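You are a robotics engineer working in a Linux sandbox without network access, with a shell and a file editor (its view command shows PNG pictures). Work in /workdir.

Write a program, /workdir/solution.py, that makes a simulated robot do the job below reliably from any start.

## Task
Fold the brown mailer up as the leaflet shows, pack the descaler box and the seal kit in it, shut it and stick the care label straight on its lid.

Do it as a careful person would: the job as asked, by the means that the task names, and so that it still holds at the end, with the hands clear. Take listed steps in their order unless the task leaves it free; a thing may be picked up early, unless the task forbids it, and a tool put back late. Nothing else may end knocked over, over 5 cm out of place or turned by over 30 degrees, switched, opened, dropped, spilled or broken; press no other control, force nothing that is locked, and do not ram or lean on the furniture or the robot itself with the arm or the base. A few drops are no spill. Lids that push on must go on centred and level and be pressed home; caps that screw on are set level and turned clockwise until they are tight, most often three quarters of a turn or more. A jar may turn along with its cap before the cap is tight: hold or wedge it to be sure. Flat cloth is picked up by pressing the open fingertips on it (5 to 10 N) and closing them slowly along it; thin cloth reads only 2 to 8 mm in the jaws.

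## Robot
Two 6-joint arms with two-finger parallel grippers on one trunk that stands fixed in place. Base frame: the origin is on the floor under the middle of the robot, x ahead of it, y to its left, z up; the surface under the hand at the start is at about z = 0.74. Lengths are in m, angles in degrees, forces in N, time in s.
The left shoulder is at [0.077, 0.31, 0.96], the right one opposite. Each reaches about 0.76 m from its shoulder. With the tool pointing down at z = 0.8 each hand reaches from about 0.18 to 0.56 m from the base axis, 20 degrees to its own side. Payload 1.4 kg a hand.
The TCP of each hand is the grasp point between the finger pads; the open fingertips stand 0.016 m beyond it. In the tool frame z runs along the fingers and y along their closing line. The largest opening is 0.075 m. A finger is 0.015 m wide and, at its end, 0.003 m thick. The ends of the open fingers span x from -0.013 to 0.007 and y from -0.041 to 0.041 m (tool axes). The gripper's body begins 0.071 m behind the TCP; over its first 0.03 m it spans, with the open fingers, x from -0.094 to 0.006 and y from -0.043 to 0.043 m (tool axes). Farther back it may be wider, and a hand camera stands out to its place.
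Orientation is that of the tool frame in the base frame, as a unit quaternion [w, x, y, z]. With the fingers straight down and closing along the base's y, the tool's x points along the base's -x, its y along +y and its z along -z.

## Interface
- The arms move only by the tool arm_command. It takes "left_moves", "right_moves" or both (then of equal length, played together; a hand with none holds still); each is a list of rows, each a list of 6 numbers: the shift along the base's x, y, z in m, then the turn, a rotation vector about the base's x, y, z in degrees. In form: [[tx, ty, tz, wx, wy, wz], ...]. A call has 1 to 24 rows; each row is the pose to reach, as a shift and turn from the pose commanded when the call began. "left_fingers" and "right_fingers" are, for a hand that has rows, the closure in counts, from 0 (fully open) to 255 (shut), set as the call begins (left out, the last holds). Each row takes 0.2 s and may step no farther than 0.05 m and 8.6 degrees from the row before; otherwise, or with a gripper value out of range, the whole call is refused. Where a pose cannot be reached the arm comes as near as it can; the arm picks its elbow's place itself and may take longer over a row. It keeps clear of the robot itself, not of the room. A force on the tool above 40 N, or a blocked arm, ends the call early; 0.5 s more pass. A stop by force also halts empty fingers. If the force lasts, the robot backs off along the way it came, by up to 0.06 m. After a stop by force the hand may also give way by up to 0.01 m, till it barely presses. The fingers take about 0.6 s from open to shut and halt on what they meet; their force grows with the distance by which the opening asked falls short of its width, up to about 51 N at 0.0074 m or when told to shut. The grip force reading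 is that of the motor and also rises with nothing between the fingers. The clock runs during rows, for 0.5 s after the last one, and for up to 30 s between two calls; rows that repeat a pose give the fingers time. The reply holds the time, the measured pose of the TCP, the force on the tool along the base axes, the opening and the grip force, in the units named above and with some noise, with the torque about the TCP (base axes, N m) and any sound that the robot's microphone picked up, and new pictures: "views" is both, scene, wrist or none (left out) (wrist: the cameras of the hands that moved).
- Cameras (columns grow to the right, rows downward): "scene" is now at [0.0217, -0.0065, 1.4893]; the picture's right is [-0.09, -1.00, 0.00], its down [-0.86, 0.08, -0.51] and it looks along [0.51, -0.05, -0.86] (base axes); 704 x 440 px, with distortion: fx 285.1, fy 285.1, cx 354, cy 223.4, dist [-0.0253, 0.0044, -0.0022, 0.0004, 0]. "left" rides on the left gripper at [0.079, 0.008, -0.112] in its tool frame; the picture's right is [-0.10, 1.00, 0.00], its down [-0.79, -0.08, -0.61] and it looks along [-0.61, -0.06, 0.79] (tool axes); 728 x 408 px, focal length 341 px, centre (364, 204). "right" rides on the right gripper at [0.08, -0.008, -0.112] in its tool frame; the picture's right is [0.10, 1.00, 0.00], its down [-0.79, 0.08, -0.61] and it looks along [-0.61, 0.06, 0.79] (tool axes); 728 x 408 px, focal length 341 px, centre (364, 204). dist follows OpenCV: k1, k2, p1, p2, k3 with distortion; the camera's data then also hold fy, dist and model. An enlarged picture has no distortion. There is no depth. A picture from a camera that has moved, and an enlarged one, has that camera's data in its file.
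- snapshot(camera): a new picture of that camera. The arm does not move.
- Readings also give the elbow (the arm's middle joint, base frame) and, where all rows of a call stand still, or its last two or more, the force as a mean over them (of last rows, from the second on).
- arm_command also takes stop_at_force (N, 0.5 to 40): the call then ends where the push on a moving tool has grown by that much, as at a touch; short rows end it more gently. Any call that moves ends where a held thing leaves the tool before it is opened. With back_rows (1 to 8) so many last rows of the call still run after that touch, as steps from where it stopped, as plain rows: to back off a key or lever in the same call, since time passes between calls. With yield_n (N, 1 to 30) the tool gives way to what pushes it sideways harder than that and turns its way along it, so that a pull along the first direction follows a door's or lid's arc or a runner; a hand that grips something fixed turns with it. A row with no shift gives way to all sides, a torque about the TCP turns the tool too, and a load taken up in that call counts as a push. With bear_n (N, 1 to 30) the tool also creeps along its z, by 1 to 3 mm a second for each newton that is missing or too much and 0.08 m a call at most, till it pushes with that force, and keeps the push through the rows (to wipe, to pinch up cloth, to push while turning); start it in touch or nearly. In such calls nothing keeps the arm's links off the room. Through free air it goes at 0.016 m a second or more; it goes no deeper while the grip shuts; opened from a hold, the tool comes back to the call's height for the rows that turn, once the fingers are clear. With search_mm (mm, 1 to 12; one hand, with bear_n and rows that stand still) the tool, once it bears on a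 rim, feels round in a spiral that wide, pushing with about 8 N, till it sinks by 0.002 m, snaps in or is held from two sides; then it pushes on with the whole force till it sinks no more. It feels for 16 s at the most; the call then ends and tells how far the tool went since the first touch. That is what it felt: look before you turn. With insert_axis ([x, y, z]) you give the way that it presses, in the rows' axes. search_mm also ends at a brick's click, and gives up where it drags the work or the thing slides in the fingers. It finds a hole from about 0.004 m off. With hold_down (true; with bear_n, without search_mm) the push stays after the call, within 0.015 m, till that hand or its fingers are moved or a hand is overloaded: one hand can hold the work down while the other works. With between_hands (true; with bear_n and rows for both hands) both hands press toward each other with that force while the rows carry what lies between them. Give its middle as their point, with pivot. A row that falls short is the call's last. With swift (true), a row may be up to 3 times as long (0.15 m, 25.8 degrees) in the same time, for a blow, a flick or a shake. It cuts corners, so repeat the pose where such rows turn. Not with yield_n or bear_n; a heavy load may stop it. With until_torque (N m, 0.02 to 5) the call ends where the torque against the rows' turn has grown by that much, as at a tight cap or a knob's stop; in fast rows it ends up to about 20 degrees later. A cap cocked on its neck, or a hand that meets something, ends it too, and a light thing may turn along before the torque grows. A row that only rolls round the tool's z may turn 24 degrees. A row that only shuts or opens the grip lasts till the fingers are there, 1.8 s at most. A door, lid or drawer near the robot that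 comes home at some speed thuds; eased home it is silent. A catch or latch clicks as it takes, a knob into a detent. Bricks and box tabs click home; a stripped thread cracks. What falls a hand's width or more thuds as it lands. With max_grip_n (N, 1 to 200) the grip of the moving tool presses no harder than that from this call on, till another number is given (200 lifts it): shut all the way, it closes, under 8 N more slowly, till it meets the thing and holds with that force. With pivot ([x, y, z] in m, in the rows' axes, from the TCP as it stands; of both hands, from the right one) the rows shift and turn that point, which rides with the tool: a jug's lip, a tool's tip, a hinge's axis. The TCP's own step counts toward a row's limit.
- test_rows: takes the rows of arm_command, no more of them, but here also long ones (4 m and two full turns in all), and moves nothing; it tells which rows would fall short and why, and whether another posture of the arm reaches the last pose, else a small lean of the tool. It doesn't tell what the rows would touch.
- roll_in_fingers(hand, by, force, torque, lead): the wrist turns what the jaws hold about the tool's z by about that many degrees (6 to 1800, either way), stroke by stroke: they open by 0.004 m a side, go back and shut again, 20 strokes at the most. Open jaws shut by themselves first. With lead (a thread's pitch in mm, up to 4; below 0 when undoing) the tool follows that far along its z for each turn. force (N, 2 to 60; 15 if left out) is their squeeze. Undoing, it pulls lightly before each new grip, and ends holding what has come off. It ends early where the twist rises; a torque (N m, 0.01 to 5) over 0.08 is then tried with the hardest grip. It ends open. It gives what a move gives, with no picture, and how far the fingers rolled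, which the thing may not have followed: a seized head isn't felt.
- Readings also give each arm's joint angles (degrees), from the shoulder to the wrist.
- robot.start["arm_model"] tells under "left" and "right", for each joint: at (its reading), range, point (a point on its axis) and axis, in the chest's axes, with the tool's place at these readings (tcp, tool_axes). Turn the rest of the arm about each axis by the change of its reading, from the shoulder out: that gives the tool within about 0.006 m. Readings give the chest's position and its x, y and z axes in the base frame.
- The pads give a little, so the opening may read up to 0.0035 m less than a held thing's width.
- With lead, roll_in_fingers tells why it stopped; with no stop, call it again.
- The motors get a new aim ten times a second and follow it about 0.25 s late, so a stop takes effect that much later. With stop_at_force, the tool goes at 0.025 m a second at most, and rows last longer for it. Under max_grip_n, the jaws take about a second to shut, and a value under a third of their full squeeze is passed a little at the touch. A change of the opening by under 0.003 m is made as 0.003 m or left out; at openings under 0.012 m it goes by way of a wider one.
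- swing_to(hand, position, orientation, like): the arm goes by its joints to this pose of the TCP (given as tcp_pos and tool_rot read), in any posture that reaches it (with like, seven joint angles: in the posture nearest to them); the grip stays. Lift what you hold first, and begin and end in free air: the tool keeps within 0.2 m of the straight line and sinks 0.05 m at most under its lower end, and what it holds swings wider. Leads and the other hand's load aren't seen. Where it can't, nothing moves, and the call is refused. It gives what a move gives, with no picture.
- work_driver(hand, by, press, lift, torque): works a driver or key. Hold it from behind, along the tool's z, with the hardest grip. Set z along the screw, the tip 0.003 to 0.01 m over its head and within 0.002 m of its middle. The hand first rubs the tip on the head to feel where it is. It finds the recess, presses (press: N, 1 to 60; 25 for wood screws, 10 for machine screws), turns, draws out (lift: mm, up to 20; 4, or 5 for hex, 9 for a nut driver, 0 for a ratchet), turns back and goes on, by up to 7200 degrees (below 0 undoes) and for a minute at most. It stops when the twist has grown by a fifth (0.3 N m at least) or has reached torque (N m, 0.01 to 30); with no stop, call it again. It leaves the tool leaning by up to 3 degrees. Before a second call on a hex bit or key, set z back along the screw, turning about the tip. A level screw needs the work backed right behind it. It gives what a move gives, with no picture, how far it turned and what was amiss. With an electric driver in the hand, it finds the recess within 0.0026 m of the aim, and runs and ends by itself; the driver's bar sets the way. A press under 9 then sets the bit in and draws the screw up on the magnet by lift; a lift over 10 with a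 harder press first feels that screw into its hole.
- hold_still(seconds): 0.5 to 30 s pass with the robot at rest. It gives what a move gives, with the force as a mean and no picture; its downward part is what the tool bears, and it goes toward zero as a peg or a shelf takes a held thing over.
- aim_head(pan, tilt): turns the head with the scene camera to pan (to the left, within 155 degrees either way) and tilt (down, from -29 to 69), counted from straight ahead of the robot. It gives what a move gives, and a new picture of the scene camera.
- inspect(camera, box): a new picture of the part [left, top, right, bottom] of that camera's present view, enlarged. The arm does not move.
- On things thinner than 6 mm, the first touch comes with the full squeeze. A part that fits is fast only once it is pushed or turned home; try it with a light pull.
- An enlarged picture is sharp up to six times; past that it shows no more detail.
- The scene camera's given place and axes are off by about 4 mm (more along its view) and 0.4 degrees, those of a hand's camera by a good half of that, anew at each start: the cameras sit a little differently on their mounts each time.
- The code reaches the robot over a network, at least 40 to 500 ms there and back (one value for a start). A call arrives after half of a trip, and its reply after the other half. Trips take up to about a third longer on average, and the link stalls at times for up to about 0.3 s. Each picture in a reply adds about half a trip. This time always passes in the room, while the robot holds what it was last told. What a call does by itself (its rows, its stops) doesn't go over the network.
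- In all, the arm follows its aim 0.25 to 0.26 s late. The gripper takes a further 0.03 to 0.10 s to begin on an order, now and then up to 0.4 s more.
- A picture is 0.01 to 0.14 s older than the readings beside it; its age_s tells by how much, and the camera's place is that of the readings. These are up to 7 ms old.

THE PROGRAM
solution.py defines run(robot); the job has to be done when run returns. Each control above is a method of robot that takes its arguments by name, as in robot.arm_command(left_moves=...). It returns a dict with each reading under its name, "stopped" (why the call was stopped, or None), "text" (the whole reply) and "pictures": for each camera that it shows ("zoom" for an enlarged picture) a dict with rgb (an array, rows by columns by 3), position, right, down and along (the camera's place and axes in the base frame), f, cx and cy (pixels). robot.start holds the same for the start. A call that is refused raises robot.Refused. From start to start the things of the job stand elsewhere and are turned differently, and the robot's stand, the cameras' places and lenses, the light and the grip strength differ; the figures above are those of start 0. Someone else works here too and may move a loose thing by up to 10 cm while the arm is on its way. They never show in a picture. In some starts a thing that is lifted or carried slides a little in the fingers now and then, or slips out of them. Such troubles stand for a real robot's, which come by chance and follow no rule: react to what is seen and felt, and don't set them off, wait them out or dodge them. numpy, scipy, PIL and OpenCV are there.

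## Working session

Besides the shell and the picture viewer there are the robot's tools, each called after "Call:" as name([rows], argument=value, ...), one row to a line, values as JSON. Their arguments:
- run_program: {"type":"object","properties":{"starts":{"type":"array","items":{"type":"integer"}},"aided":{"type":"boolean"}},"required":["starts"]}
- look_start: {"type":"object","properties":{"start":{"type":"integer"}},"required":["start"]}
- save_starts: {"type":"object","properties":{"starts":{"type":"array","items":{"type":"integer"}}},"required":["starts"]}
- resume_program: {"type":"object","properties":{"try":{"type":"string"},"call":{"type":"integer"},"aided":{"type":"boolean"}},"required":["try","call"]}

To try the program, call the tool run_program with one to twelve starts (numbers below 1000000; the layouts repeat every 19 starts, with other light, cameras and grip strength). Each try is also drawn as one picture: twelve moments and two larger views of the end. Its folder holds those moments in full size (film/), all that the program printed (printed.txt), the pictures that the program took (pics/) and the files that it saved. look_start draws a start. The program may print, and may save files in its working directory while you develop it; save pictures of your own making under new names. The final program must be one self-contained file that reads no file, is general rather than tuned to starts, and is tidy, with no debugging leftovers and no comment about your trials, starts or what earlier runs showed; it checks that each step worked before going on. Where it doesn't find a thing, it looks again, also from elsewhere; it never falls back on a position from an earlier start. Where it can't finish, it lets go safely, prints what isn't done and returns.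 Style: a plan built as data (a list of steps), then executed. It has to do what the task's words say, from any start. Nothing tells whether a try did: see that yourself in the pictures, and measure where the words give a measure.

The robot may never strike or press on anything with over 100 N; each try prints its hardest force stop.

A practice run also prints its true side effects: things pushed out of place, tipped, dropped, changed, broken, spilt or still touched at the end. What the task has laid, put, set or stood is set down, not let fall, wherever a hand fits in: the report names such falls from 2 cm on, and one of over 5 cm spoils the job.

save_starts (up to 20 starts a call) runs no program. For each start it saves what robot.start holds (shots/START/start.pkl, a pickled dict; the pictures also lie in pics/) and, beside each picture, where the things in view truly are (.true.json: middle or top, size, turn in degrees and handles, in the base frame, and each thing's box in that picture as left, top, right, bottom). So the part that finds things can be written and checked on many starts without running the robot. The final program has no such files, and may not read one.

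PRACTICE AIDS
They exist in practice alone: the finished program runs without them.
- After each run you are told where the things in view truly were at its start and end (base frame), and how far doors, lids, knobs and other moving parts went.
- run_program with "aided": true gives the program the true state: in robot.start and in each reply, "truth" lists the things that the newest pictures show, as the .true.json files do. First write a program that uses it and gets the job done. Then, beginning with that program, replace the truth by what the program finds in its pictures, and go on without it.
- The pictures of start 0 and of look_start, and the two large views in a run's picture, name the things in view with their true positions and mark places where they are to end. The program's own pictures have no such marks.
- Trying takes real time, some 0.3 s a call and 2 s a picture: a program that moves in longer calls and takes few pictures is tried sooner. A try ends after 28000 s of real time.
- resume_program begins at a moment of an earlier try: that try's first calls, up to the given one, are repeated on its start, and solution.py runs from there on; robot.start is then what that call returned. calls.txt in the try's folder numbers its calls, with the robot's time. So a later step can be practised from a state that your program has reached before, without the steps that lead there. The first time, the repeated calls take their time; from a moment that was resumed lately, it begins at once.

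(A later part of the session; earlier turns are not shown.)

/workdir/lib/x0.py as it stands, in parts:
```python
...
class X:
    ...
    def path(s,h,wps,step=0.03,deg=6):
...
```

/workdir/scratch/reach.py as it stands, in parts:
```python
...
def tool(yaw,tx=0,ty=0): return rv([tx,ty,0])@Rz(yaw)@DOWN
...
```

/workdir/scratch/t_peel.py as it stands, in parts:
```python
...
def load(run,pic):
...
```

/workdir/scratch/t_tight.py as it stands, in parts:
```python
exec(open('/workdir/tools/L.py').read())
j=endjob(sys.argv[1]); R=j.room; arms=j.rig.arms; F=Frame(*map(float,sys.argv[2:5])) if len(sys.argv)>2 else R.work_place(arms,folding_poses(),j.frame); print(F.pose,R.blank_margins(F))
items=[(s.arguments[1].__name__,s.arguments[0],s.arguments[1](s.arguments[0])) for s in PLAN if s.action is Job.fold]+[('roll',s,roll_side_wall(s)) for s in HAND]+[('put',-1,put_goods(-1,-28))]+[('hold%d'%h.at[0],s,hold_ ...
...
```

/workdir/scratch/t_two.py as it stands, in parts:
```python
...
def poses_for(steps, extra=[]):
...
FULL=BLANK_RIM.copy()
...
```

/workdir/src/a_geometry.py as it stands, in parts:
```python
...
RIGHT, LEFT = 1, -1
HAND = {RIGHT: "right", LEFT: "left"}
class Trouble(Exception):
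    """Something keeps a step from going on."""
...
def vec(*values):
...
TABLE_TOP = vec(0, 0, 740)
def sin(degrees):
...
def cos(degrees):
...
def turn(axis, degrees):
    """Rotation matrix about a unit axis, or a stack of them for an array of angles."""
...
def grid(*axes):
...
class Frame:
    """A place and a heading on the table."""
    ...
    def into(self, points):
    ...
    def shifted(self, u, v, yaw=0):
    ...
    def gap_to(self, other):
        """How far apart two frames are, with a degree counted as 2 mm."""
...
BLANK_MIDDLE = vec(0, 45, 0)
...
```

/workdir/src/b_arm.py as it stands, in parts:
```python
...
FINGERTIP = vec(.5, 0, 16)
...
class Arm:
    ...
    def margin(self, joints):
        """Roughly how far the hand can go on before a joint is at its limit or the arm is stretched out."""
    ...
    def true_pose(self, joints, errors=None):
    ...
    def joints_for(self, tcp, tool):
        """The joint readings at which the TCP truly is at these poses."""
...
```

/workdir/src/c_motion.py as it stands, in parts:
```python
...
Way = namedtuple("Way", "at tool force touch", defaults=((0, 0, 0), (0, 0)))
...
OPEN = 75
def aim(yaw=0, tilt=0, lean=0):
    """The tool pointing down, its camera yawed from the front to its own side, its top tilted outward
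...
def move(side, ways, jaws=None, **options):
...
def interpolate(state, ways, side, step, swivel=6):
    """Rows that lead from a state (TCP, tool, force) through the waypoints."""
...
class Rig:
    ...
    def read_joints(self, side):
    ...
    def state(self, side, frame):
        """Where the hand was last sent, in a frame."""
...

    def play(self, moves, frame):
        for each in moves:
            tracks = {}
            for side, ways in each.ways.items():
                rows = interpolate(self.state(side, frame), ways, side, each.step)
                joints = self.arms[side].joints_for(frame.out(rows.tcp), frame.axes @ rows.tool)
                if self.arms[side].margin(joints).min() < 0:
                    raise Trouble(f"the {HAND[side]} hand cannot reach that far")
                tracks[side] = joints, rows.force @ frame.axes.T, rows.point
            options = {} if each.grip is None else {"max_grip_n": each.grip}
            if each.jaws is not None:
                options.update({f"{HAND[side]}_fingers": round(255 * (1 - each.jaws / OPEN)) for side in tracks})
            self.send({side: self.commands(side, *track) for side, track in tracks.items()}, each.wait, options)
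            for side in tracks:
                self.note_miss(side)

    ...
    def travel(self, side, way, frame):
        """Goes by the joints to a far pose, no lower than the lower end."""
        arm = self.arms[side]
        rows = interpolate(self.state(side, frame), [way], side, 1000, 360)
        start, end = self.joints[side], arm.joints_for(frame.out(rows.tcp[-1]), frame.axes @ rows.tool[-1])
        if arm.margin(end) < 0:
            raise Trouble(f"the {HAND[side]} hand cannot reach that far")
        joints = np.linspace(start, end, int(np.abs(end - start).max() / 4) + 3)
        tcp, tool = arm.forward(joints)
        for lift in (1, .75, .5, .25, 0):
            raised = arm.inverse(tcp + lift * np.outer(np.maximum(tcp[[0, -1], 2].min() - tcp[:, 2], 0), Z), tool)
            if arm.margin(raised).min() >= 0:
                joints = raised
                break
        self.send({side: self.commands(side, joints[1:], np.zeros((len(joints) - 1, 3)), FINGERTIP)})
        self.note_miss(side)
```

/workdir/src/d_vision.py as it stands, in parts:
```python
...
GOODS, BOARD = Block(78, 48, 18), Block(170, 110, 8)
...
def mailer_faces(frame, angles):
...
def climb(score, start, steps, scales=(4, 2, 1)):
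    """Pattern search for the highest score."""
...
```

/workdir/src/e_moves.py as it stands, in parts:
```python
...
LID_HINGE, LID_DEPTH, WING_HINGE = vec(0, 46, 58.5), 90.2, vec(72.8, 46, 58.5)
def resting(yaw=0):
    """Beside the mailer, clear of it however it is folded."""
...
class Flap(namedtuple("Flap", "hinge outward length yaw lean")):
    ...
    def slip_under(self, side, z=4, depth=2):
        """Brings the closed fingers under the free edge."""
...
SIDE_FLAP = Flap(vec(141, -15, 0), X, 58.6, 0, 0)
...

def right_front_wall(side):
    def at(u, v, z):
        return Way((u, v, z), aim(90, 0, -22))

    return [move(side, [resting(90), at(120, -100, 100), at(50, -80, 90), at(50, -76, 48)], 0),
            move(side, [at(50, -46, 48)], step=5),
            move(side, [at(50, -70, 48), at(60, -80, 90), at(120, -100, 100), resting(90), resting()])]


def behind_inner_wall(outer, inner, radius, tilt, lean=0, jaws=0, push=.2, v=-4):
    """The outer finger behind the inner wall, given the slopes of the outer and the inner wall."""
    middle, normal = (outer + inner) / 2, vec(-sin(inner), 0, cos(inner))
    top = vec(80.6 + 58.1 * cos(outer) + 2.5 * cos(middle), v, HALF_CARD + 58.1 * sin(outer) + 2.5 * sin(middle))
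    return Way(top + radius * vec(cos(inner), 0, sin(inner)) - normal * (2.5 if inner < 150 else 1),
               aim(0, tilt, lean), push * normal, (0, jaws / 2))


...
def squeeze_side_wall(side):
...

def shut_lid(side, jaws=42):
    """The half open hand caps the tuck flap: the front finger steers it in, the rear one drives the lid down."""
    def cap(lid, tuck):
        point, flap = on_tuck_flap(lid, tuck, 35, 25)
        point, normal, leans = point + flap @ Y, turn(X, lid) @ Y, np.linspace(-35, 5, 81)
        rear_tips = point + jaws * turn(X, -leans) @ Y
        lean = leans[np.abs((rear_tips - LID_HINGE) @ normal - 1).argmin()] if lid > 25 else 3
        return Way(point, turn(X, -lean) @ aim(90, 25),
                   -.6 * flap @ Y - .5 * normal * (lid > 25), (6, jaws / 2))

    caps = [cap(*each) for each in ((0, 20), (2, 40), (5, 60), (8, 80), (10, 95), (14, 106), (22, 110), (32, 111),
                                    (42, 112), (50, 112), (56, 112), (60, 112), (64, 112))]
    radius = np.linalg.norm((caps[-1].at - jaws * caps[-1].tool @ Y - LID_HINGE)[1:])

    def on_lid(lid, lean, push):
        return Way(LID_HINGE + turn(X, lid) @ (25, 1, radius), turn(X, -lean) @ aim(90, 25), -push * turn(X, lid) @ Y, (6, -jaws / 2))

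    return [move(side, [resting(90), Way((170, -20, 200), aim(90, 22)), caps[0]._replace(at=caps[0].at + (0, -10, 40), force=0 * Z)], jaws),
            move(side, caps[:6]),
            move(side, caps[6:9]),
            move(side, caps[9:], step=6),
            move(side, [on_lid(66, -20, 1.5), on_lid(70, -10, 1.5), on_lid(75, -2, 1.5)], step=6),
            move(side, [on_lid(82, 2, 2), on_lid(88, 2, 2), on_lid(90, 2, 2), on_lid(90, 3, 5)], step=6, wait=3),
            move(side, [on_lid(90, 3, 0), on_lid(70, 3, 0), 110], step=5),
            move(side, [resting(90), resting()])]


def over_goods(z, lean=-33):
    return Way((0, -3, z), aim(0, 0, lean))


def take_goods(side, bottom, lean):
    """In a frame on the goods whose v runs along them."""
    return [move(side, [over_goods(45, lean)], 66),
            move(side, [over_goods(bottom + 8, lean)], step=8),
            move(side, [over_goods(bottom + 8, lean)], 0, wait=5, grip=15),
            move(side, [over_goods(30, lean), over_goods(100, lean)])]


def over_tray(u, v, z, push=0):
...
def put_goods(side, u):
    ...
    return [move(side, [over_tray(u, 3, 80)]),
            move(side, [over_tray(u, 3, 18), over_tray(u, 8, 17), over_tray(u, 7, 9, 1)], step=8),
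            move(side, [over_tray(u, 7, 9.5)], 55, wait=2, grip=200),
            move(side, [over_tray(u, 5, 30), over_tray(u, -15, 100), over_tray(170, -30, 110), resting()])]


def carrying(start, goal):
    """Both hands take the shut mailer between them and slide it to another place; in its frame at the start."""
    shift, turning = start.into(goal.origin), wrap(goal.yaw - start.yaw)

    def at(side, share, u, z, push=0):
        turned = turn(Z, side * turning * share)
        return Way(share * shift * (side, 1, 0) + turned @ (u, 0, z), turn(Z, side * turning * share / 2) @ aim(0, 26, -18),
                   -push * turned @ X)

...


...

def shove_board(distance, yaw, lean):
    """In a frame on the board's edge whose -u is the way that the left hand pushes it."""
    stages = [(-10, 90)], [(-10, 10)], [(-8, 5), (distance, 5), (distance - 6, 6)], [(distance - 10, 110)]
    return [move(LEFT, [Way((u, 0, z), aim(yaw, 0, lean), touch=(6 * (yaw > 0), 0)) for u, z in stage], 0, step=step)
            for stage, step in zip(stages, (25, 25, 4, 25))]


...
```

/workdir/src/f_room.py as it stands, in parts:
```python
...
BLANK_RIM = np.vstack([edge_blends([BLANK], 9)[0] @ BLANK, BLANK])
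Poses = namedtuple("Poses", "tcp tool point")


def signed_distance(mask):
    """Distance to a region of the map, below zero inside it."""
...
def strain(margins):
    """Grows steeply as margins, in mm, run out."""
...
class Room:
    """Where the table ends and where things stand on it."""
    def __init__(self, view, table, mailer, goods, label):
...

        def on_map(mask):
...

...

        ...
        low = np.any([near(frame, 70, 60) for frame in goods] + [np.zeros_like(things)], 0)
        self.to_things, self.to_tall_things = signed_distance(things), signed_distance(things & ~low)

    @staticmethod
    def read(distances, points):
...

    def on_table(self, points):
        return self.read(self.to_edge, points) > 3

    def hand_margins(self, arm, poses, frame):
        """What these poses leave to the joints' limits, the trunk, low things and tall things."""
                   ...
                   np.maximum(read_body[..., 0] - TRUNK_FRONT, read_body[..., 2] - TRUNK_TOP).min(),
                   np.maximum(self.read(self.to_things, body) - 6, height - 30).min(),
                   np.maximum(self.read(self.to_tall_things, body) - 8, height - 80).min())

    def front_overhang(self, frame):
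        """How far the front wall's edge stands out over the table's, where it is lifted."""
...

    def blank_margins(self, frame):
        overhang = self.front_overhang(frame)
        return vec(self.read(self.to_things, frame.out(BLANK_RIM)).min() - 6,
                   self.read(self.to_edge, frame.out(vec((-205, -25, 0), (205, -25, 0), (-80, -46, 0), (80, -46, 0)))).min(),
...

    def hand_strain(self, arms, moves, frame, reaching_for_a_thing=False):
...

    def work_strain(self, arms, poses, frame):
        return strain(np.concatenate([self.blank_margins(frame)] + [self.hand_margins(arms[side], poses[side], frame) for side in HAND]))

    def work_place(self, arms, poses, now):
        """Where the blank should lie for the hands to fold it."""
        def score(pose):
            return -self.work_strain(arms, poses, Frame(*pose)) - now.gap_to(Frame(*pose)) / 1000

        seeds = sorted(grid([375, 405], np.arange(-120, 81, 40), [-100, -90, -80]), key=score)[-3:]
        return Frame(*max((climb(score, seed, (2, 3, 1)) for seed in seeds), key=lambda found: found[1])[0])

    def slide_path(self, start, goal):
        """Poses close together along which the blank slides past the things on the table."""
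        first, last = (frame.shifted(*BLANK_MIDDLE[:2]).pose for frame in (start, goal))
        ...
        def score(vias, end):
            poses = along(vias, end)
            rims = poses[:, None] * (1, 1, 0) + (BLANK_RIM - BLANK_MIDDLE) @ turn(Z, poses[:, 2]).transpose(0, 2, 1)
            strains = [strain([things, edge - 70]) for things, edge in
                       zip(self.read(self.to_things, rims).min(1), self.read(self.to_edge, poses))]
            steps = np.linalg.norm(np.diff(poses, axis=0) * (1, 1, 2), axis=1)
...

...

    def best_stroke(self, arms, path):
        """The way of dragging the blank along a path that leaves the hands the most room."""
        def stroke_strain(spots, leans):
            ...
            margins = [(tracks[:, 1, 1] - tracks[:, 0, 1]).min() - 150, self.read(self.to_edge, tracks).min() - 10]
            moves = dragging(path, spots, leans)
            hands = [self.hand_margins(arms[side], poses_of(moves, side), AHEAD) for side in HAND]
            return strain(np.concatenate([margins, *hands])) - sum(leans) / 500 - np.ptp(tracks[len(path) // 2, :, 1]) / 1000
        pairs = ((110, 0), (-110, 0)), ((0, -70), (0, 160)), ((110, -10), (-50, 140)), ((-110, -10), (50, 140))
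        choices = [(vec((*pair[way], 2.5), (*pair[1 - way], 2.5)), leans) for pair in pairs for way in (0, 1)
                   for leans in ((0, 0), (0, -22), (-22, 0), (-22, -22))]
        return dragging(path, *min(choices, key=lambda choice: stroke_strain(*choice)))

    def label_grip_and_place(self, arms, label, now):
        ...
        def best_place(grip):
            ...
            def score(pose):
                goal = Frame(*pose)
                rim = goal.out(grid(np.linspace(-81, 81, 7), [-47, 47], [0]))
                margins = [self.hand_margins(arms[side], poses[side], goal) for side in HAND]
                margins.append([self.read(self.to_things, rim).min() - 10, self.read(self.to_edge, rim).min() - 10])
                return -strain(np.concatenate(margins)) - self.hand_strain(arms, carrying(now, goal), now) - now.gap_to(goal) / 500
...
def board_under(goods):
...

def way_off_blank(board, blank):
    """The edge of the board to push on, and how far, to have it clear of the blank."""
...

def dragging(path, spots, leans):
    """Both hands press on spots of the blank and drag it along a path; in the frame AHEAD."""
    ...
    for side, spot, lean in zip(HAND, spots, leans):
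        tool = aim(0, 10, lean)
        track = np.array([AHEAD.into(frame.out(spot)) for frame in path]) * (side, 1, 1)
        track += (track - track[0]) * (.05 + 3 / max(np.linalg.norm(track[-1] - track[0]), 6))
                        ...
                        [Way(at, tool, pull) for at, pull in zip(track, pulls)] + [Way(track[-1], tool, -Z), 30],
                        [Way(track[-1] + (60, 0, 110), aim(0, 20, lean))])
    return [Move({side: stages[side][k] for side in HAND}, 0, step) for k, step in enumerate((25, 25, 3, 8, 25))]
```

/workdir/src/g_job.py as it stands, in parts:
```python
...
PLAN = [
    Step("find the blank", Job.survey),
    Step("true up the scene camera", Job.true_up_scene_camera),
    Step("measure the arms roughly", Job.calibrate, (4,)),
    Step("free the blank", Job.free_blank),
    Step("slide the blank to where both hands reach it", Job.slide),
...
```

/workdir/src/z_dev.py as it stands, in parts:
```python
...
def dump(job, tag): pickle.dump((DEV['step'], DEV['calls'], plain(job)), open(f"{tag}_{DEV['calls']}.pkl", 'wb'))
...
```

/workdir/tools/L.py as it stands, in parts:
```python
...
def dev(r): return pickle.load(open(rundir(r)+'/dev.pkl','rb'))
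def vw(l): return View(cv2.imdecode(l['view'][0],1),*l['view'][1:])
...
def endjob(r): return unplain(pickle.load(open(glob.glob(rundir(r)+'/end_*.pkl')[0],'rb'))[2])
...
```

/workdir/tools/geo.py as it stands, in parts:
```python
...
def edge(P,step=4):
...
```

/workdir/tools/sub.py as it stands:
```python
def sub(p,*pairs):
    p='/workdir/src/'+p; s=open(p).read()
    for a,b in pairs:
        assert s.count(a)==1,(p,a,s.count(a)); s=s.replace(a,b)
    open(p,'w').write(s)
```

```bash
cd /workdir; cat > scratch/t_two2.py <<'E'
exec(open('/workdir/scratch/t_two.py').read().split('for a in sys.argv')[0])
def mk(lean,tilts):
  def roll_side_wall(side):
    def under_edge(outer, inner, tilt):
        slope, way = max(inner, 100 - tilt), behind_inner_wall(outer, inner, 58, tilt, -lean, v=-15)
        return way._replace(at=way.at - 10 * vec(cos(slope), 0, sin(slope)), force=way.force - .5 * X)
    rise = (32, 47, 46, 0), (42, 47, 44, -5), (52, 47, 38, -12), (62, 47, 30, -20), (72, 47, 22, -27), (82, 45, 14, -30), (88, 45, 8, -32)
    rise=[(a,b,c,min(d,-lean)) for a,b,c,d in rise]
    return SIDE_FLAP._replace(lean=lean).slip_under(side) + [
        move(side, [under_edge(*each) for each in zip((2,6,11,17,24),(16,25,33,42,49),tilts)], step=8),
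        move(side, [behind_inner_wall(outer, outer + 22, *rest) for outer, *rest in rise], step=10),
        move(side, [behind_inner_wall(88, 110, 45, 5, -32, 48)], 48),
        move(side, [behind_inner_wall(90, inner, 44, 0, -32, 48, .45) for inner in range(130, 211, 20)], step=10)] + squeeze_side_wall(side)
  return roll_side_wall
for a in sys.argv[1:]:
    r,_,k=a.partition(':'); D=dev(r); j=endjob(r); m=D['rooms'][int(k or -1)]; v=vw(m); arms=j.rig.arms
    F=Frame(*m['frame']); R=Room(v,m['table'],mailer_faces(F,{}),[Frame(*g) for g in m['goods']],m['label'] is not None and Frame(*m['label']))
    print(a); BLANK_RIM=FULL[FULL[:,1]<50]
    for lean in (0,10,20):
        roll_side_wall=mk(lean,(26,32,38,44,46))
        P=poses_for(PLAN[14:22]); G=R.work_place(arms,P,F); print('  ',lean,G.pose,R.blank_margins(G).round(),*[R.hand_margins(arms[s],P[s],G).round() for s in HAND],round(R.work_strain(arms,P,G),2))
E
python3 scratch/t_two2.py 90.11:1 88.10 88.0 90.13 90.12 88.4
```

```text
90.11:1
   0 [387.  62. -80.] [ 16. 143. 103.] [13.  6. 11.  3.] [58. 30.  6. 32.] 2.21
   10 [383.  68. -81.] [ 10. 141.  98.] [22.  5. 17.  1.] [57. 25.  1. 35.] 2.8
   20 [393.  64. -85.] [ 16. 156. 104.] [36. 11. 23.  5.] [63. 35.  0. 16.] 2.16
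88.10
   0 [395. -80. -90.] [ 15. 165. 101.] [ 38.  19.   9. -27.] [41. 52.  6. 29.] 8.76
   10 [395. -86. -92.] [ 11. 162. 100.] [ 46.  17.   7. -27.] [29. 55. 12. 24.] 8.79
   20 [395. -86. -92.] [ 11. 162. 100.] [ 46.  17.   7. -27.] [29. 55. 11. 24.] 8.81
88.0
   0 [371. -37. -80.] [ -0. 127.  87.] [ 2.  0. 31.  9.] [21. 11.  4. 82.] 3.99
   10 [381. -56. -86.] [  0. 146.  91.] [25.  7. 29. -6.] [46. 30.  7. 87.] 4.43
   20 [373. -80. -99.] [ 26. 131.  73.] [56. -0. 23. -4.] [13. 37.  1. 62.] 4.32
90.13
   0 [371. -86. -88.] [22. 94. 35.] [21.  8. 30.  7.] [54. 20.  3. 85.] 1.74
   10 [371. -86. -87.] [25. 93. 36.] [15.  7. 34.  9.] [50. 19.  4. 82.] 1.67
   20 [371. -86. -87.] [25. 93. 36.] [15.  7. 34. 10.] [50. 19.  4. 82.] 1.61
90.12
   0 [403. -80. -89.] [92. 30. 20.] [40. 18. 40. 24.] [ 21.  56.  11. 121.] 0.59
   10 [403. -80. -89.] [92. 30. 20.] [40. 18. 46. 29.] [ 21.  56.  11. 121.] 0.57
   20 [403. -80. -89.] [92. 30. 20.] [40. 18. 55. 32.] [ 21.  56.  11. 121.] 0.56
88.4
   0 [399. -62. -90.] [24. 71.  9.] [32. 27. 30.  9.] [ 30.  57.   9. 100.] 1.09
   10 [401. -68. -90.] [30. 72. 11.] [27. 29. 33. 13.] [ 27.  59.  14. 106.] 0.74
   20 [401. -71. -90.] [33. 72. 11.] [26. 29. 31. 15.] [ 26.  59.  17. 109.] 0.66
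```

```bash
cd /workdir; sed -i 's/^j=endjob(sys.argv\[1\]); R=j.room;/j=endjob(sys.argv[1]); m=dev(sys.argv[1])["rooms"][-1]; R=Room(vw(m),m["table"],mailer_faces(Frame(*m["frame"]),{}),[Frame(*g) for g in m["goods"]],Frame(*m["label"]));/' scratch/t_tight.py; python3 scratch/t_tight.py 88.10 395 -80 -90; python3 scratch/t_tight.py 88.0 385 -62 -90;  python3 scratch/t_tight.py 90.11 390 62 -88
```

```text
[395. -80. -90.] [-29.9 165.  101.2]
pry_side l low:10@1/51
pry_side r tall:-0@4/51
pry_wing r tall:5@5/51
raise_lid r low:7@8/28 tall:-9@7/28
crease_back_wall r tall:13@24/27
fold_back_ear r low:9@1/45 tall:-27@1/45
fold_back_ear l low:8@29/45
fold_wing r tall:-9@1/21
roll r low:11@2/26 tall:-25@4/26
roll l low:6@1/26
hold126 r tall:1@2/8
[385. -62. -90.] [  0.7 155.   91.2]
pry_side l low:-6@2/51
pry_wing r tall:13@49/51
raise_lid r tall:-0@26/28
crease_back_wall r tall:-0@0/27
crease_front_wall r trunk:14@3/37
fold_front_ear l low:7@20/32
roll r tall:-11@2/26
roll l low:-13@2/26
[390.  62. -88.] [-43.7 161.2  98. ]
pry_side l low:-2@1/51
pry_wing r joint:-270@0/51 tall:2@4/51
raise_lid r low:1@9/28 tall:-15@27/28
crease_back_wall r tall:-14@0/27
crease_front_wall r trunk:10@3/37
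fold_back_ear l low:-0@29/45
fold_front_ear l low:12@27/32
crease_tuck_flap r joint:5@2/20
shut_lid r joint:-270@2/27
roll r tall:-1@1/26
roll l low:-6@1/26
```

```bash
cd /workdir; cat > scratch/t_pack.py <<'E'
exec(open('/workdir/tools/L.py').read())
for r in sys.argv[1:]:
    D=dev(r); print(r); F=None
    rows=[x for x in D['log'] if 'pack' in x[1] and x[2]=='arm_command']
    for n,step,name,k,rep,meas,goal in rows:
        t={x['name']:x for x in rep.get('truth') or []}; m=t.get('brown mailer')
        if m: F=Frame(*np.array(m['centre'][:2])*1000,m['yaw'])
        if F is None: continue
        E=[Frame(*l['out'][0]) for l in D['looks'] if l['call']<=n][-1]; p=E.into(meas[-1][0]+meas[-1][1]@FINGERTIP)
        if np.abs(p[:2]).max()<60 or np.abs(p[0]+190)<3:
            print('  ',n,p.round(),round(rep['left_grip_width']*1000),m and np.array(m['centre'][:2])*1000,*[f"{q[:4]}{F.into(np.array(t[q]['centre'])*1000-TABLE_TOP).round()}" for q in('descaler box','seal kit') if q in t and np.linalg.norm(F.into(np.array(t[q]['centre'])*1000-TABLE_TOP)[:2])<70])
E
python3 scratch/t_pack.py 90.16 90.17 90.13
```

```text
90.16
   291 [-191.  -20.  115.] 0 [404. -68.]
   302 [ 25. -29.  97.] 48 [404. -68.] desc[ 24. -31. 100.]
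   303 [27.  1. 77.] 48 [404. -68.] desc[26. -3. 80.]
   304 [27.  6.  8.] 48 [405. -68.] desc[27.  2. 11.]
   305 [27.  6.  8.] 55 [404. -69.] desc[27.  3. 11.]
   306 [-191.  -21.  115.] 55 [404. -69.] desc[27.  3. 11.]
   319 [-27. -26.  99.] 47 [404. -69.] desc[27.  3. 11.] seal[-27. -26. 103.]
   320 [-29.   3.  78.] 47 [404. -69.] desc[27.  3. 11.] seal[-27.   1.  83.]
   321 [-29.   5.   6.] 47 [404. -69.] desc[27.  3. 11.] seal[-28.   4.  11.]
   322 [-29.   6.   7.] 55 [404. -65.] desc[45.  5. 11.] seal[-27.   4.  11.]
   323 [-190.  -20.  115.] 55 [404. -65.] desc[45.  5. 11.] seal[-27.   4.  11.]
90.17
   297 [-191.  -21.  114.] 0 [391.  19.]
   308 [ 27. -29.  97.] 48 [391.  19.] desc[ 28. -29. 101.]
   309 [26.  1. 76.] 48 [391.  19.] desc[28. -1. 81.]
   310 [30.  7. 14.] 47 [395.  16.] desc[28.  3. 11.]
   311 [28.  6.  9.] 54 [395.  16.] desc[28.  3. 11.]
   312 [-190.  -21.  114.] 54 [395.  16.] desc[28.  3. 11.]
   325 [-29. -27.  98.] 47 [395.  16.] desc[28.  3. 11.] seal[-29. -25. 103.]
   326 [-29.   4.  78.] 47 [395.  16.] desc[28.  3. 11.] seal[-27.   4.  83.]
   327 [-29.   5.   7.] 47 [396.  16.] desc[28.  2. 11.] seal[-28.   4.  11.]
   328 [-29.   5.   6.] 55 [395.  20.] desc[42.  5. 11.] seal[-26.   5.  11.]
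   329 [-190.  -20.  114.] 55 [395.  20.] desc[42.  5. 11.] seal[-26.   5.  11.]
90.13
   388 [-189.  -21.  115.] 0 [362. -81.]
   400 [ 25. -25.  98.] 48 [362. -81.] desc[ 26. -30. 102.]
   401 [26.  3. 76.] 48 [362. -81.] desc[27. -3. 81.]
   402 [27.  4.  6.] 48 [362. -82.] desc[27. -1. 11.]
   403 [28.  6.  9.] 55 [361. -83.] desc[28. -1. 11.]
   404 [-190.  -19.  116.] 55 [361. -83.] desc[28. -1. 11.]
   418 [-30. -26.  99.] 47 [361. -83.] desc[28. -1. 11.] seal[-30. -28. 103.]
   419 [-27.   3.  80.] 47 [361. -83.] desc[28. -1. 11.] seal[-26.   0.  84.]
   420 [-30.   5.   6.] 47 [361. -83.] desc[28. -1. 11.] seal[-28.   2.  11.]
   421 [-28.   6.   8.] 55 [360. -80.] desc[36. -0. 11.] seal[-27.   3.  11.]
   422 [-190.  -20.  115.] 55 [360. -80.] desc[36. -0. 11.] seal[-27.   3.  11.]
```

```bash
cd /workdir; sed -n '319,325p' runs/090_start16/calls.txt | cut -c1-260; ls runs/090_start16/*.pkl | tr '\n' ' ' | sed 's#runs/090_start16/##g'; cat > solution.py <<'E'
def run(robot):
    def show(r):
        print(round(r['left_grip_width']*1000,1), r.get('left_grasp_force'), [(t['name'][:4], t['centre']) for t in r.get('truth') or [] if t['name'] in ('descaler box','seal kit','brown mailer')])
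    show(robot.start)
    for k in range(3): show(robot.arm_command(left_moves=[[0]*6], left_fingers=round(255*(1-55/75))))
    print('='*1900)
E
```

```text
319 834.9 s arm_command
320 836.1 s arm_command
321 839.0 s arm_command
322 840.4 s arm_command
323 844.7 s arm_command
324 845.0 s inspect
325 845.8 s inspect
dev.pkl end_429.pkl s00_5.pkl s01_10.pkl s02_34.pkl s03_34.pkl s04_47.pkl s05_89.pkl s06_91.pkl s07_105.pkl s08_121.pkl s09_132.pkl s10_152.pkl s11_167.pkl s12_179.pkl s13_188.pkl s14_199.pkl s15_209.pkl s16_216.pkl s17_231.pkl s18_238.pkl s19_243.pkl s20_266.pkl s21_289.pkl s22_308.pkl s23_325.pkl s24_337.pkl s25_343.pkl s26_356.pkl s27_362.pkl s28_372.pkl s29_382.pkl s30_421.pkl 
```

Call:
resume_program(try="runs/090_start16", call=321, aided=true)

```text
start 16: the program ran to its end; ended at 843 s after 3 calls; force stops 0; side effects: cs seals is still touched; cs box left inner is still touched; picture: runs/091_start16/film.png
truly, at the start (base frame, m): brown mailer middle [0.381, -0.135, 0.741], turned -85.0 degrees; descaler box middle [0.416, 0.214, 0.757], turned -5.0 degrees; brown mailer inside top [0.385, -0.135, 0.742], turned -85.0 degrees; seal kit middle [0.419, 0.298, 0.757], turned 0.0 degrees; care label middle [0.503, -0.453, 0.815], turned -81.0 degrees; brown mailer right outer wall middle [0.391, -0.244, 0.741], turned to -0.0 degrees (shut 90.0, open 0.0); brown mailer right wall top middle [0.393, -0.276, 0.741], turned to -0.0 degrees (shut 90.0, open 0.0); brown mailer right front ear middle [0.317, -0.239, 0.741], turned to -0.0 degrees (shut 90.0, open 0.0); brown mailer right inner wall middle [0.396, -0.306, 0.741], turned to -0.0 degrees (shut 90.0, open 0.0); brown mailer left inner wall middle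 [0.365, 0.036, 0.741], turned to -0.0 degrees (shut 90.0, open 0.0); brown mailer left wall top middle [0.368, 0.006, 0.741], turned to -0.0 degrees (shut 90.0, open 0.0); brown mailer right back ear middle [0.462, -0.226, 0.741], turned to 0.0 degrees (shut 90.0, open 0.0); brown mailer front wall middle [0.306, -0.142, 0.741], turned to 0.0 degrees (shut 90.0, open 0.0); brown mailer left outer wall middle [0.371, -0.025, 0.741], turned to -0.0 degrees (shut 90.0, open 0.0); brown mailer left front ear middle [0.299, -0.044, 0.741], turned to -0.0 degrees (shut 90.0, open 0.0); brown mailer back wall middle [0.455, -0.128, 0.741], turned to -0.0 degrees (shut 90.0, open 0.0)
truly, at the end (base frame, m): brown mailer middle [0.403, -0.066, 0.741], turned -91.0 degrees; descaler box middle [0.407, -0.105, 0.751], turned 5.0 degrees; brown mailer inside top [0.407, -0.066, 0.742], turned -91.0 degrees; seal kit middle [0.407, -0.038, 0.751], turned -1.0 degrees; care label middle [0.503, -0.453, 0.815], turned -81.0 degrees; brown mailer front wall middle [0.357, -0.066, 0.769], turned to 89.2 degrees (shut 90.0, open 0.0); brown mailer left inner wall middle [0.404, 0.01, 0.771], turned to 90.6 degrees (shut 90.0, open 0.0); brown mailer left outer wall middle [0.404, 0.015, 0.77], turned to 89.5 degrees (shut 90.0, open 0.0); brown mailer back wall middle [0.45, -0.067, 0.77], turned to 89.3 degrees (shut 90.0, open 0.0); brown mailer left front ear middle [0.378, 0.013, 0.768], turned to 89.4 degrees (shut 90.0, open 0.0); brown mailer left back ear middle [0.431, 0.012, 0.768], turned to 89.4 degrees (shut 90.0, open 0.0); brown mailer left wall top middle [0.404, 0.013, 0.799], turned to 88.7 degrees (shut 90.0, open 0.0); brown mailer right inner wall middle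 [0.403, -0.142, 0.771], turned to 90.3 degrees (shut 90.0, open 0.0); brown mailer lid middle [0.452, -0.067, 0.844], turned to -1.2 degrees (shut 90.0, open 0.0); brown mailer right front ear middle [0.376, -0.144, 0.768], turned to 89.4 degrees (shut 90.0, open 0.0); brown mailer right outer wall middle [0.403, -0.147, 0.77], turned to 89.5 degrees (shut 90.0, open 0.0)
truly, parts that move: brown mailer right outer wall turns from 90 (shut) to 0 (open) degrees: -0 at the start, -0.1 to 90.4 on the way, 89.5 at the end; brown mailer right wall top turns from 90 (shut) to 0 (open) degrees: -0 at the start, -0 to 103.2 on the way, 89 at the end; brown mailer right front ear turns from 90 (shut) to 0 (open) degrees: -0 at the start, -31.3 to 168.6 on the way, 89.4 at the end; brown mailer right inner wall turns from 90 (shut) to 0 (open) degrees: -0 at the start, -0 to 110.8 on the way, 90.3 at the end; brown mailer left inner wall turns from 90 (shut) to 0 (open) degrees: -0 at the start, -0 to 108.9 on the way, 90.6 at the end; brown mailer left wall top turns from 90 (shut) to 0 (open) degrees: -0 at the start, -0 to 101.3 on the way, 88.7 at the end; brown mailer right back ear turns from 90 (shut) to 0 (open) degrees: 0 at the start, -17.1 to 168.3 on the way, 89.4 at the end; brown mailer front wall turns from 90 (shut) to 0 (open) degrees: 0 at the start, 0 to 154.3 on the way, 89.2 at the end
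47.3 13.1 [('brow', [0.404, -0.069, 0.741]), ('desc', [0.407, -0.096, 0.751]), ('seal', [0.408, -0.041, 0.751])]
55.2 0.2 [('brow', [0.403, -0.066, 0.741]), ('desc', [0.407, -0.105, 0.751]), ('seal', [0.407, -0.038, 0.751])]
55.2 0.1 [('brow', [0.403, -0.066, 0.741]), ('desc', [0.407, -0.105, 0.751]), ('seal', [0.407, -0.038, 0.751])]
55.2 0.0 [('brow', [0.403, -0.066, 0.741]), ('desc', [0.407, -0.105, 0.751]), ('seal', [0.407, -0.038, 0.751])]
============================================================================================================================================================================================================================================================================================================================================================================================================================================================================================================================================================================================================================================================================================================================================================================================================================================================================================================================================================================================================================================================================================================================================================================================================================================================================================================================================================================================================================================================================================================================================================================================================================================================================================================================================================================================================================================================================================================================================================================
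```

```bash
cd /workdir; cat > scratch/t_rooms.py <<'E'
exec(open('/workdir/tools/L.py').read())
out={}
for d in sorted(glob.glob('/workdir/runs/*_start*'),reverse=True):
    s=int(d.split('start')[-1])%19
    if s in out or not os.path.exists(d+'/dev.pkl'): continue
    try: D=pickle.load(open(d+'/dev.pkl','rb'))
    except Exception as e: continue
    if D.get('rooms') and len(D['rooms'])>1 and 'goods' in D['rooms'][1]:
        out[s]=(d,D['rooms'][1])
pickle.dump(out,open('/workdir/scratch/rooms19.pkl','wb'))
for s in sorted(out):
    d,m=out[s]; g=[Frame(*x) for x in m['goods']]; e,dist=way_off_blank(board_under(g),Frame(*m['frame'])); print(s,d[-11:],m['frame'],len(g),e.pose,round(dist))
E
python3 scratch/t_rooms.py; sed -n '/^class Frame/,/^AHEAD/p' src/a_geometry.py; grep -n "^import\|^from\|class Trouble" -A0 src/a_geometry.py
```

```text
0 /088_start0 [326.  -53.3 -56. ] 2 [ 368.3  197.9 -163. ] 0
1 /084_start1 [ 408.3  -33.4 -103.9] 2 [ 495.2  291.2 -161.3] 0
2 /084_start2 [ 327.3 -109.5  -94.1] 2 [392.6 200.5 -17.9] 0
3 /078_start3 [ 452.6  -38.8 -109.3] 2 [521.1 267.  -71.8] 0
4 /088_start4 [ 387.9  -28.5 -109.6] 2 [ 391.5  160.3 -109.4] 28
5 /078_start5 [378.5  60.8 -96.2] 2 [370.3 248.3 -95.4] 21
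6 /088_start6 [ 418.6   18.7 -105.4] 2 [ 428.9  202.6 -102. ] 27
7 /088_start7 [386.3 -31.  -56.8] 2 [377.5 337.6 174.9] 0
8 /088_start8 [ 397.2  -89.5 -110.8] 2 [605.3 329.6  14.6] 0
9 /078_start9 [466.5 -12.8 130.3] 2 [370.9 325.7 145.9] 0
10 088_start10 [319.2  -6.7 -74.9] 2 [406.8 162.8 -64.5] 0
11 090_start11 [ 277.3  104.1 -106. ] 2 [381.  284.4 -87.1] 34
12 090_start12 [ 465.1  -95.2 -122.5] 2 [591.5 139.9 -80.2] 0
13 090_start13 [ 326.8 -149.4 -115.3] 2 [395.2 237.7 134.8] 0
14 068_start14 [320.4 -83.1 -91.1] 2 [ 376.5  113.8 -106.6] 6
15 090_start15 [ 385.  -160.9  -69.4] 2 [379.  232.7 172.1] 0
16 090_start16 [ 384.4 -129.9  -85. ] 2 [366.  261.6 177.9] 0
17 090_start17 [ 433.9   83.1 -121.9] 2 [460.3 278.8 -56. ] 0
class Frame:
    """A place and a heading on the table."""

    def __init__(self, x, y, yaw):
        self.pose = vec(x, y, wrap(yaw))
        self.origin, self.yaw, self.axes = vec(x, y, 0), wrap(yaw), turn(Z, yaw)

    def out(self, points):
        return self.origin + np.asarray(points) @ self.axes.T

    def into(self, points):
        return (np.asarray(points) - self.origin) @ self.axes

    def shifted(self, u, v, yaw=0):
        return Frame(*self.out((u, v, 0))[:2], self.yaw + yaw)

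    def gap_to(self, other):
        """How far apart two frames are, with a degree counted as 2 mm."""
        return max(np.linalg.norm(self.origin - other.origin), 2 * abs(wrap(self.yaw - other.yaw)))


AHEAD = Frame(0, 0, -90)
6:import re
7:from collections import namedtuple
8:from itertools import islice
--
10:import cv2
11:import numpy as np
12:from scipy.ndimage import distance_transform_edt, map_coordinates
13:from scipy.optimize import least_squares
14:from scipy.spatial.transform import Rotation
--
20:class Trouble(Exception):
```

```bash
cd /workdir; cp -r src scratch/src_bak_090; python3 - <<'E'
exec(open('tools/sub.py').read())
s=open('src/a_geometry.py').read(); print(s[:900])
E
```

```text
"""Folds a card mailer with two arms, packs it, shuts it and sticks a label on its lid.

Lengths are in mm, with z counted from the table top, and angles in degrees.
The mailer's frame has u along its length to the right and v toward its lid.
"""
import re
from collections import namedtuple
from itertools import islice

import cv2
import numpy as np
from scipy.ndimage import distance_transform_edt, map_coordinates
from scipy.optimize import least_squares
from scipy.spatial.transform import Rotation

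RIGHT, LEFT = 1, -1
HAND = {RIGHT: "right", LEFT: "left"}


class Trouble(Exception):
    """Something keeps a step from going on."""


# ---------------------------------------------------------------- geometry

def vec(*values):
    return np.array(values, float)


X, Y, Z = np.eye(3)
TABLE_TOP = vec(0, 0, 740)


def sin(degrees):
    return np.sin(np.radians(degrees))


def cos(degrees):
 
```

```bash
cd /workdir; python3 - <<'E'
exec(open('tools/sub.py').read())
sub('a_geometry.py',('from collections import namedtuple\n','from collections import namedtuple\nfrom contextlib import suppress\nfrom copy import copy\n'),
('''    """Something keeps a step from going on."""
''','''    """Something keeps a step from going on."""


class OutOfReach(Trouble):
    """A movement was not begun, since a hand cannot reach all of it."""
'''))

# ---- motion
sub('c_motion.py',('''    def play(self, moves, frame):
        for each in moves:
            tracks = {}
            for side, ways in each.ways.items():
                rows = interpolate(self.state(side, frame), ways, side, each.step)
                joints = self.arms[side].joints_for(frame.out(rows.tcp), frame.axes @ rows.tool)
                if self.arms[side].margin(joints).min() < 0:
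                    raise Trouble(f"the {HAND[side]} hand cannot reach that far")
                tracks[side] = joints, rows.force @ frame.axes.T, rows.point
            options''','''    def height_over_aim(self, side):
        """How far the hand has stayed above where it was last sent."""
        arm = self.arms[side]
        return (arm.true_pose(self.read_joints(side))[0] - arm.true_pose(self.joints[side])[0])[2]

    def joints_at(self, side, rows, frame):
        joints = self.arms[side].joints_for(frame.out(rows.tcp), frame.axes @ rows.tool)
        if self.arms[side].margin(joints).min() < 0:
            raise OutOfReach(f"the {HAND[side]} hand cannot reach that far")
        return joints

    def play(self, moves, frame):
        states = {side: self.state(side, frame) for side in HAND}

        def track(side, each):
            rows = interpolate(states[side], each.ways[side], side, each.step)
            states[side] = rows.tcp[-1], rows.tool[-1], rows.force[-1]
            return self.joints_at(side, rows, frame), rows.force @ frame.axes.T, rows.point

        for each, tracks in [(each, {side: track(side, each) for side in each.ways}) for each in moves]:
            options'''),
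('''        start, end = self.joints[side], arm.joints_for(frame.out(rows.tcp[-1]), frame.axes @ rows.tool[-1])
        if arm.margin(end) < 0:
            raise Trouble(f"the {HAND[side]} hand cannot reach that far")
''','''        start, end = self.joints[side], self.joints_at(side, rows, frame)[-1]
'''))

# ---- moves
s=open('src/e_moves.py').read()
a,b=s.index('def right_front_wall'),s.index('def behind_inner_wall'); s=s[:a]+s[b:]
a,b=s.index('    radius = np.linalg.norm((caps[-1].at'),s.index('def over_goods')
s=s[:a]+'''    return [move(side, [resting(90), Way((170, -20, 200), aim(90, 22)), caps[0]._replace(at=caps[0].at + (0, -10, 40), force=0 * Z)], CAP_JAWS),
            move(side, caps[:6]),
            move(side, caps[6:9]),
            move(side, caps[9:], step=6),
            move(side, [on_lid(66, -20, 1.5), on_lid(70, -10, 1.5), on_lid(75, -2, 1.5)], step=6),
            move(side, [on_lid(82, 2, 2), on_lid(88, 2, 2), on_lid(90, 2, 2)], step=6)]


def on_lid(lid, lean, push):
    """The rear finger of the half open hand on the lid."""
    return Way(LID_HINGE + turn(X, lid) @ (25, 1, RADIUS), turn(X, -lean) @ aim(90, 25), -push * turn(X, lid) @ Y, (6, -CAP_JAWS / 2))


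def press_lid(side, push):
    return [move(side, [on_lid(90, 3, push)], wait=3)]


def leave_lid(side):
    return [move(side, [on_lid(90, 3, 0), on_lid(70, 3, 0), 110], step=5), move(side, [resting(90), resting()])]


'''+s[b:]
open('src/e_moves.py','w').write(s)
sub('e_moves.py',('def shut_lid(side, jaws=42):','CAP_JAWS = 42\n\n\ndef shut_lid(side):'),('rear_tips = point + jaws *','rear_tips = point + CAP_JAWS *'),('(lid > 25), (6, jaws / 2))','(lid > 25), (6, CAP_JAWS / 2))'),
('''            move(side, [over_tray(u, 7, 9.5)], 55, wait=2, grip=200),
            move(side, [over_tray(u, 5, 30), over_tray(u, -15, 100), over_tray(170, -30, 110), resting()])]
''','''            move(side, [over_tray(u, 7, 11)], 52, wait=2),
            move(side, [over_tray(u, 5, 30), over_tray(u, -15, 100), over_tray(170, -30, 110), resting()], grip=200)]


def nudge_goods(side):
    """Reaches across the tray and draws the goods there away from the side wall."""
    def at(u, v, z):
        return Way((u, v, z), aim(0, 18, -33))

    return [move(side, [at(170, -30, 110), at(-66, -20, 100), at(-70, -2, 70)], 0),
            move(side, [at(-71, -2, 13), at(-59, -2, 13), at(-66, -2, 14)], step=8),
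            move(side, [at(-68, -2, 70), at(-66, -20, 100), at(170, -30, 110), resting()])]
'''),
('over_tray(u, 3, 18), over_tray(u, 8, 17), over_tray(u, 7, 9, 1)]','over_tray(u, 3, 19), over_tray(u, 8, 18), over_tray(u, 7, 11, 1)]'),
('''            move(side, [over_goods(bottom + 8, lean)], step=8),
            move(side, [over_goods(bottom + 8, lean)], 0, wait=5, grip=15),
            move(side, [over_goods(30, lean), over_goods(100, lean)])]
''','''            move(side, [over_goods(bottom + 9, lean)], step=8),
            move(side, [over_goods(bottom + 9, lean)], 0, wait=5, grip=15),
            move(side, [over_goods(30, lean), over_goods(100, lean)])]


def put_goods_back(side, bottom, lean):
    return [move(side, [over_goods(100, lean), over_goods(30, lean)]),
            move(side, [over_goods(bottom + 9, lean)], step=8),
            move(side, [over_goods(bottom + 9, lean)], 56, wait=2),
            move(side, [over_goods(100, lean)], grip=200)]
'''),
('''"""Both hands take the shut mailer between them and slide it to another place; in its frame at the start."""''','''"""Both hands take the tray between them and slide it to another place; in its frame at the start."""'''),
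('''turned @ (u, 0, z), turn(Z, side * turning * share / 2) @ aim(0, 26, -18),''','''turned @ (u, -10, z), turn(Z, side * turning * share / 2) @ aim(0, 26, lean),'''),
('def carrying(start, goal):','def carrying(start, goal, lean=-18):'),
('''def shove_board(distance, yaw, lean):
    """In a frame on the board's edge whose -u is the way that the left hand pushes it."""
    stages = [(-10, 90)], [(-10, 10)], [(-8, 5), (distance, 5), (distance - 6, 6)], [(distance - 10, 110)]
    return [move(LEFT, [Way((u, 0, z), aim(yaw, 0, lean), touch=(6 * (yaw > 0), 0)) for u, z in stage], 0, step=step)
            for stage, step in zip(stages, (25, 25, 4, 25))]
''','''SHOVE = 38


def shove_board(tilt):
    """Both fingers of the open left hand push the board along -u, in a frame on its edge."""
    stages = [(-10, 90)], [(-10, 10)], [(-8, 4.5), (SHOVE, 4.5), (SHOVE - 6, 6)], [(SHOVE - 10, 110)]
    return [move(LEFT, [Way((u, 0, z), aim(90, tilt), touch=(6, 0)) for u, z in stage], OPEN, step=step)
            for stage, step in zip(stages, (25, 25, 4, 25))]
'''))
E
python3 - <<'E'
import glob
exec(''.join(open(f).read() for f in sorted(glob.glob('/workdir/scratch/src_bak_090/[a-e]_*.py'))))
m=shut_lid(1); w=m[4].ways[1][0]; print((w.at-LID_HINGE)@turn(X,66))
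E
```

```text
[25.          1.         53.04165431]
```

```bash
cd /workdir; python3 - <<'E'
exec(open('tools/sub.py').read())
sub('e_moves.py',('(25, 1, RADIUS)','(25, 1, 53)'))
sub('f_room.py',
('''Poses = namedtuple("Poses", "tcp tool point")
''','''LID_UP_RIM = BLANK_RIM[BLANK_RIM[:, 1] < 50]
TRAY_RIM = grid(np.linspace(-81, 81, 7), [-47, 47], [0])
Poses = namedtuple("Poses", "tcp tool point")
Stage = namedtuple("Stage", "rim poses")
'''),
('''        self.to_things, self.to_tall_things = signed_distance(things), signed_distance(things & ~low)
''','''        self.to_board, self.to_tall_things = signed_distance(things & low), signed_distance(things & ~low)
        self.board_shift = np.zeros(3)

    def with_board_shifted(self, shift):
        room = copy(self)
        room.board_shift = shift
        return room
'''),
('''    def on_table(self, points):''','''    def to_things(self, points):
        return np.minimum(self.read(self.to_tall_things, points), self.read(self.to_board, points - self.board_shift))

    def on_table(self, points):'''),
('np.maximum(self.read(self.to_things, body) - 6','np.maximum(self.to_things(body) - 6'),
('''    def blank_margins(self, frame):
        overhang = self.front_overhang(frame)
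        return vec(self.read(self.to_things, frame.out(BLANK_RIM)).min() - 6,''','''    def mailer_margins(self, rim, frame):
        overhang = self.front_overhang(frame)
        return vec(self.to_things(frame.out(rim)).min() - 8,'''),
('''    def work_strain(self, arms, poses, frame):
        return strain(np.concatenate([self.blank_margins(frame)] + [self.hand_margins(arms[side], poses[side], frame) for side in HAND]))

    def work_place(self, arms, poses, now):
        """Where the blank should lie for the hands to fold it."""
        def score(pose):
            return -self.work_strain(arms, poses, Frame(*pose)) - now.gap_to(Frame(*pose)) / 1000

        seeds = sorted(grid([375, 405], np.arange(-120, 81, 40), [-100, -90, -80]), key=score)[-3:]
        return Frame(*max((climb(score, seed, (2, 3, 1)) for seed in seeds), key=lambda found: found[1])[0])

    def slide_path(self, start, goal):
        """Poses close together along which the blank slides past the things on the table."""''','''    def work_strain(self, arms, stages, frame):
        """The strain of the next stage of the work, and a little of the later ones', for which the mailer can be moved again."""
        strains = [strain(self.mailer_margins(rim, frame)) + sum(strain(self.hand_margins(arms[side], poses[side], frame)) for side in HAND)
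                   for rim, poses in stages]
        return strains[0] + np.log1p(strains[1:]).sum() / 2

    def work_place(self, arms, stages, now):
        """Where the mailer should lie for these stages of the work, and the strain that is left there."""
        def score(pose):
            return -self.work_strain(arms, stages, Frame(*pose)) - now.gap_to(Frame(*pose)) / 500

        seeds = sorted(grid([345, 375, 405], np.arange(-120, 81, 40), [-100, -90, -80]), key=score)[-3:]
        place = Frame(*max((climb(score, seed, (2, 3, 1)) for seed in [now.pose, *seeds]), key=lambda found: found[1])[0])
        return place, self.work_strain(arms, stages, place)

    def edge_to_shove(self, arms, board, blank, stages):
        """The board's edge to push on where the board lies on the blank or crowds this stage of the work, else None."""
        def strain_after(edge):
            shift = -SHOVE * edge.axes @ X
            rim = board.out(grid(np.linspace(-.5, .5, 5) * BOARD.length, np.linspace(-.5, .5, 3) * BOARD.width, [0])) + shift
            return (self.with_board_shifted(shift).work_place(arms, stages, blank)[1] + self.best_shove(arms, edge)[0]
                    + strain([self.read(self.to_tall_things, rim).min(), self.read(self.to_edge, rim).min(), -overlap_with_blank(edge, blank) + SHOVE]))

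        edges = [board.shifted(0, 0, 90 * quarter).shifted(BOARD[quarter % 2] / 2, 0) for quarter in range(4)]
        edge = min(edges, key=lambda edge: overlap_with_blank(edge, blank))
        if overlap_with_blank(edge, blank) > 9:
            return edge
        now = self.work_place(arms, stages, blank)[1]
        after, edge = min(((strain_after(edge), edge) for edge in edges), key=lambda each: each[0]) if now > 2 else (now, None)
        return edge if after < now - 1 else None

    def best_shove(self, arms, edge):
        return min(((self.hand_strain(arms, moves, edge, True), moves) for moves in map(shove_board, (0, 8, -12))), key=lambda each: each[0])

    def slide_path(self, rim, start, goal):
        """Poses close together along which the mailer slides past the things on the table."""'''),
('(BLANK_RIM - BLANK_MIDDLE) @ turn','(rim - BLANK_MIDDLE) @ turn'),
('zip(self.read(self.to_things, rims).min(1)','zip(self.to_things(rims).min(1)'),
('''    def best_stroke(self, arms, path):
        """The way of dragging the blank along a path that leaves the hands the most room."""''','''    def best_stroke(self, arms, path, flat):
        """The way of dragging the mailer along a path that leaves the hands the most room."""'''),
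('moves = dragging(path, spots, leans)\n','moves = dragging(path, spots, leans, tilt)\n'),
('''        choices = [(vec''','''        pairs, tilt = (pairs, 10) if flat else ([((126, 0), (-126, 0))], 30)
        choices = [(vec'''),
('key=lambda choice: stroke_strain(*choice)))','key=lambda choice: stroke_strain(*choice)), tilt)'),
('''                rim = goal.out(grid(np.linspace(-81, 81, 7), [-47, 47], [0]))
''','''                rim = goal.out(TRAY_RIM)
'''),
('[self.read(self.to_things, rim).min() - 10','[self.to_things(rim).min() - 10'),
('def dragging(path, spots, leans):','def dragging(path, spots, leans, tilt):'),
('tool = aim(0, 10, lean)\n        track','tool = aim(0, tilt, lean)\n        track'),
('aim(0, 20, lean))])','aim(0, 22, lean))])'))
s=open('src/f_room.py').read()
a,b=s.index('def way_off_blank'),s.index('def dragging')
s=s[:a]+'''def overlap_with_blank(edge, blank):
    """How far the board has to be pushed by this edge to be clear of the blank."""
    rim = edge.into(blank.out(BLANK_RIM))
    return 7 - rim[(np.abs(rim[:, 1]) < HALFWIDTH + 3), 0].min(initial=7)


'''+s[b:]
open('src/f_room.py','w').write(s)
E
```

```text
(no output)
```

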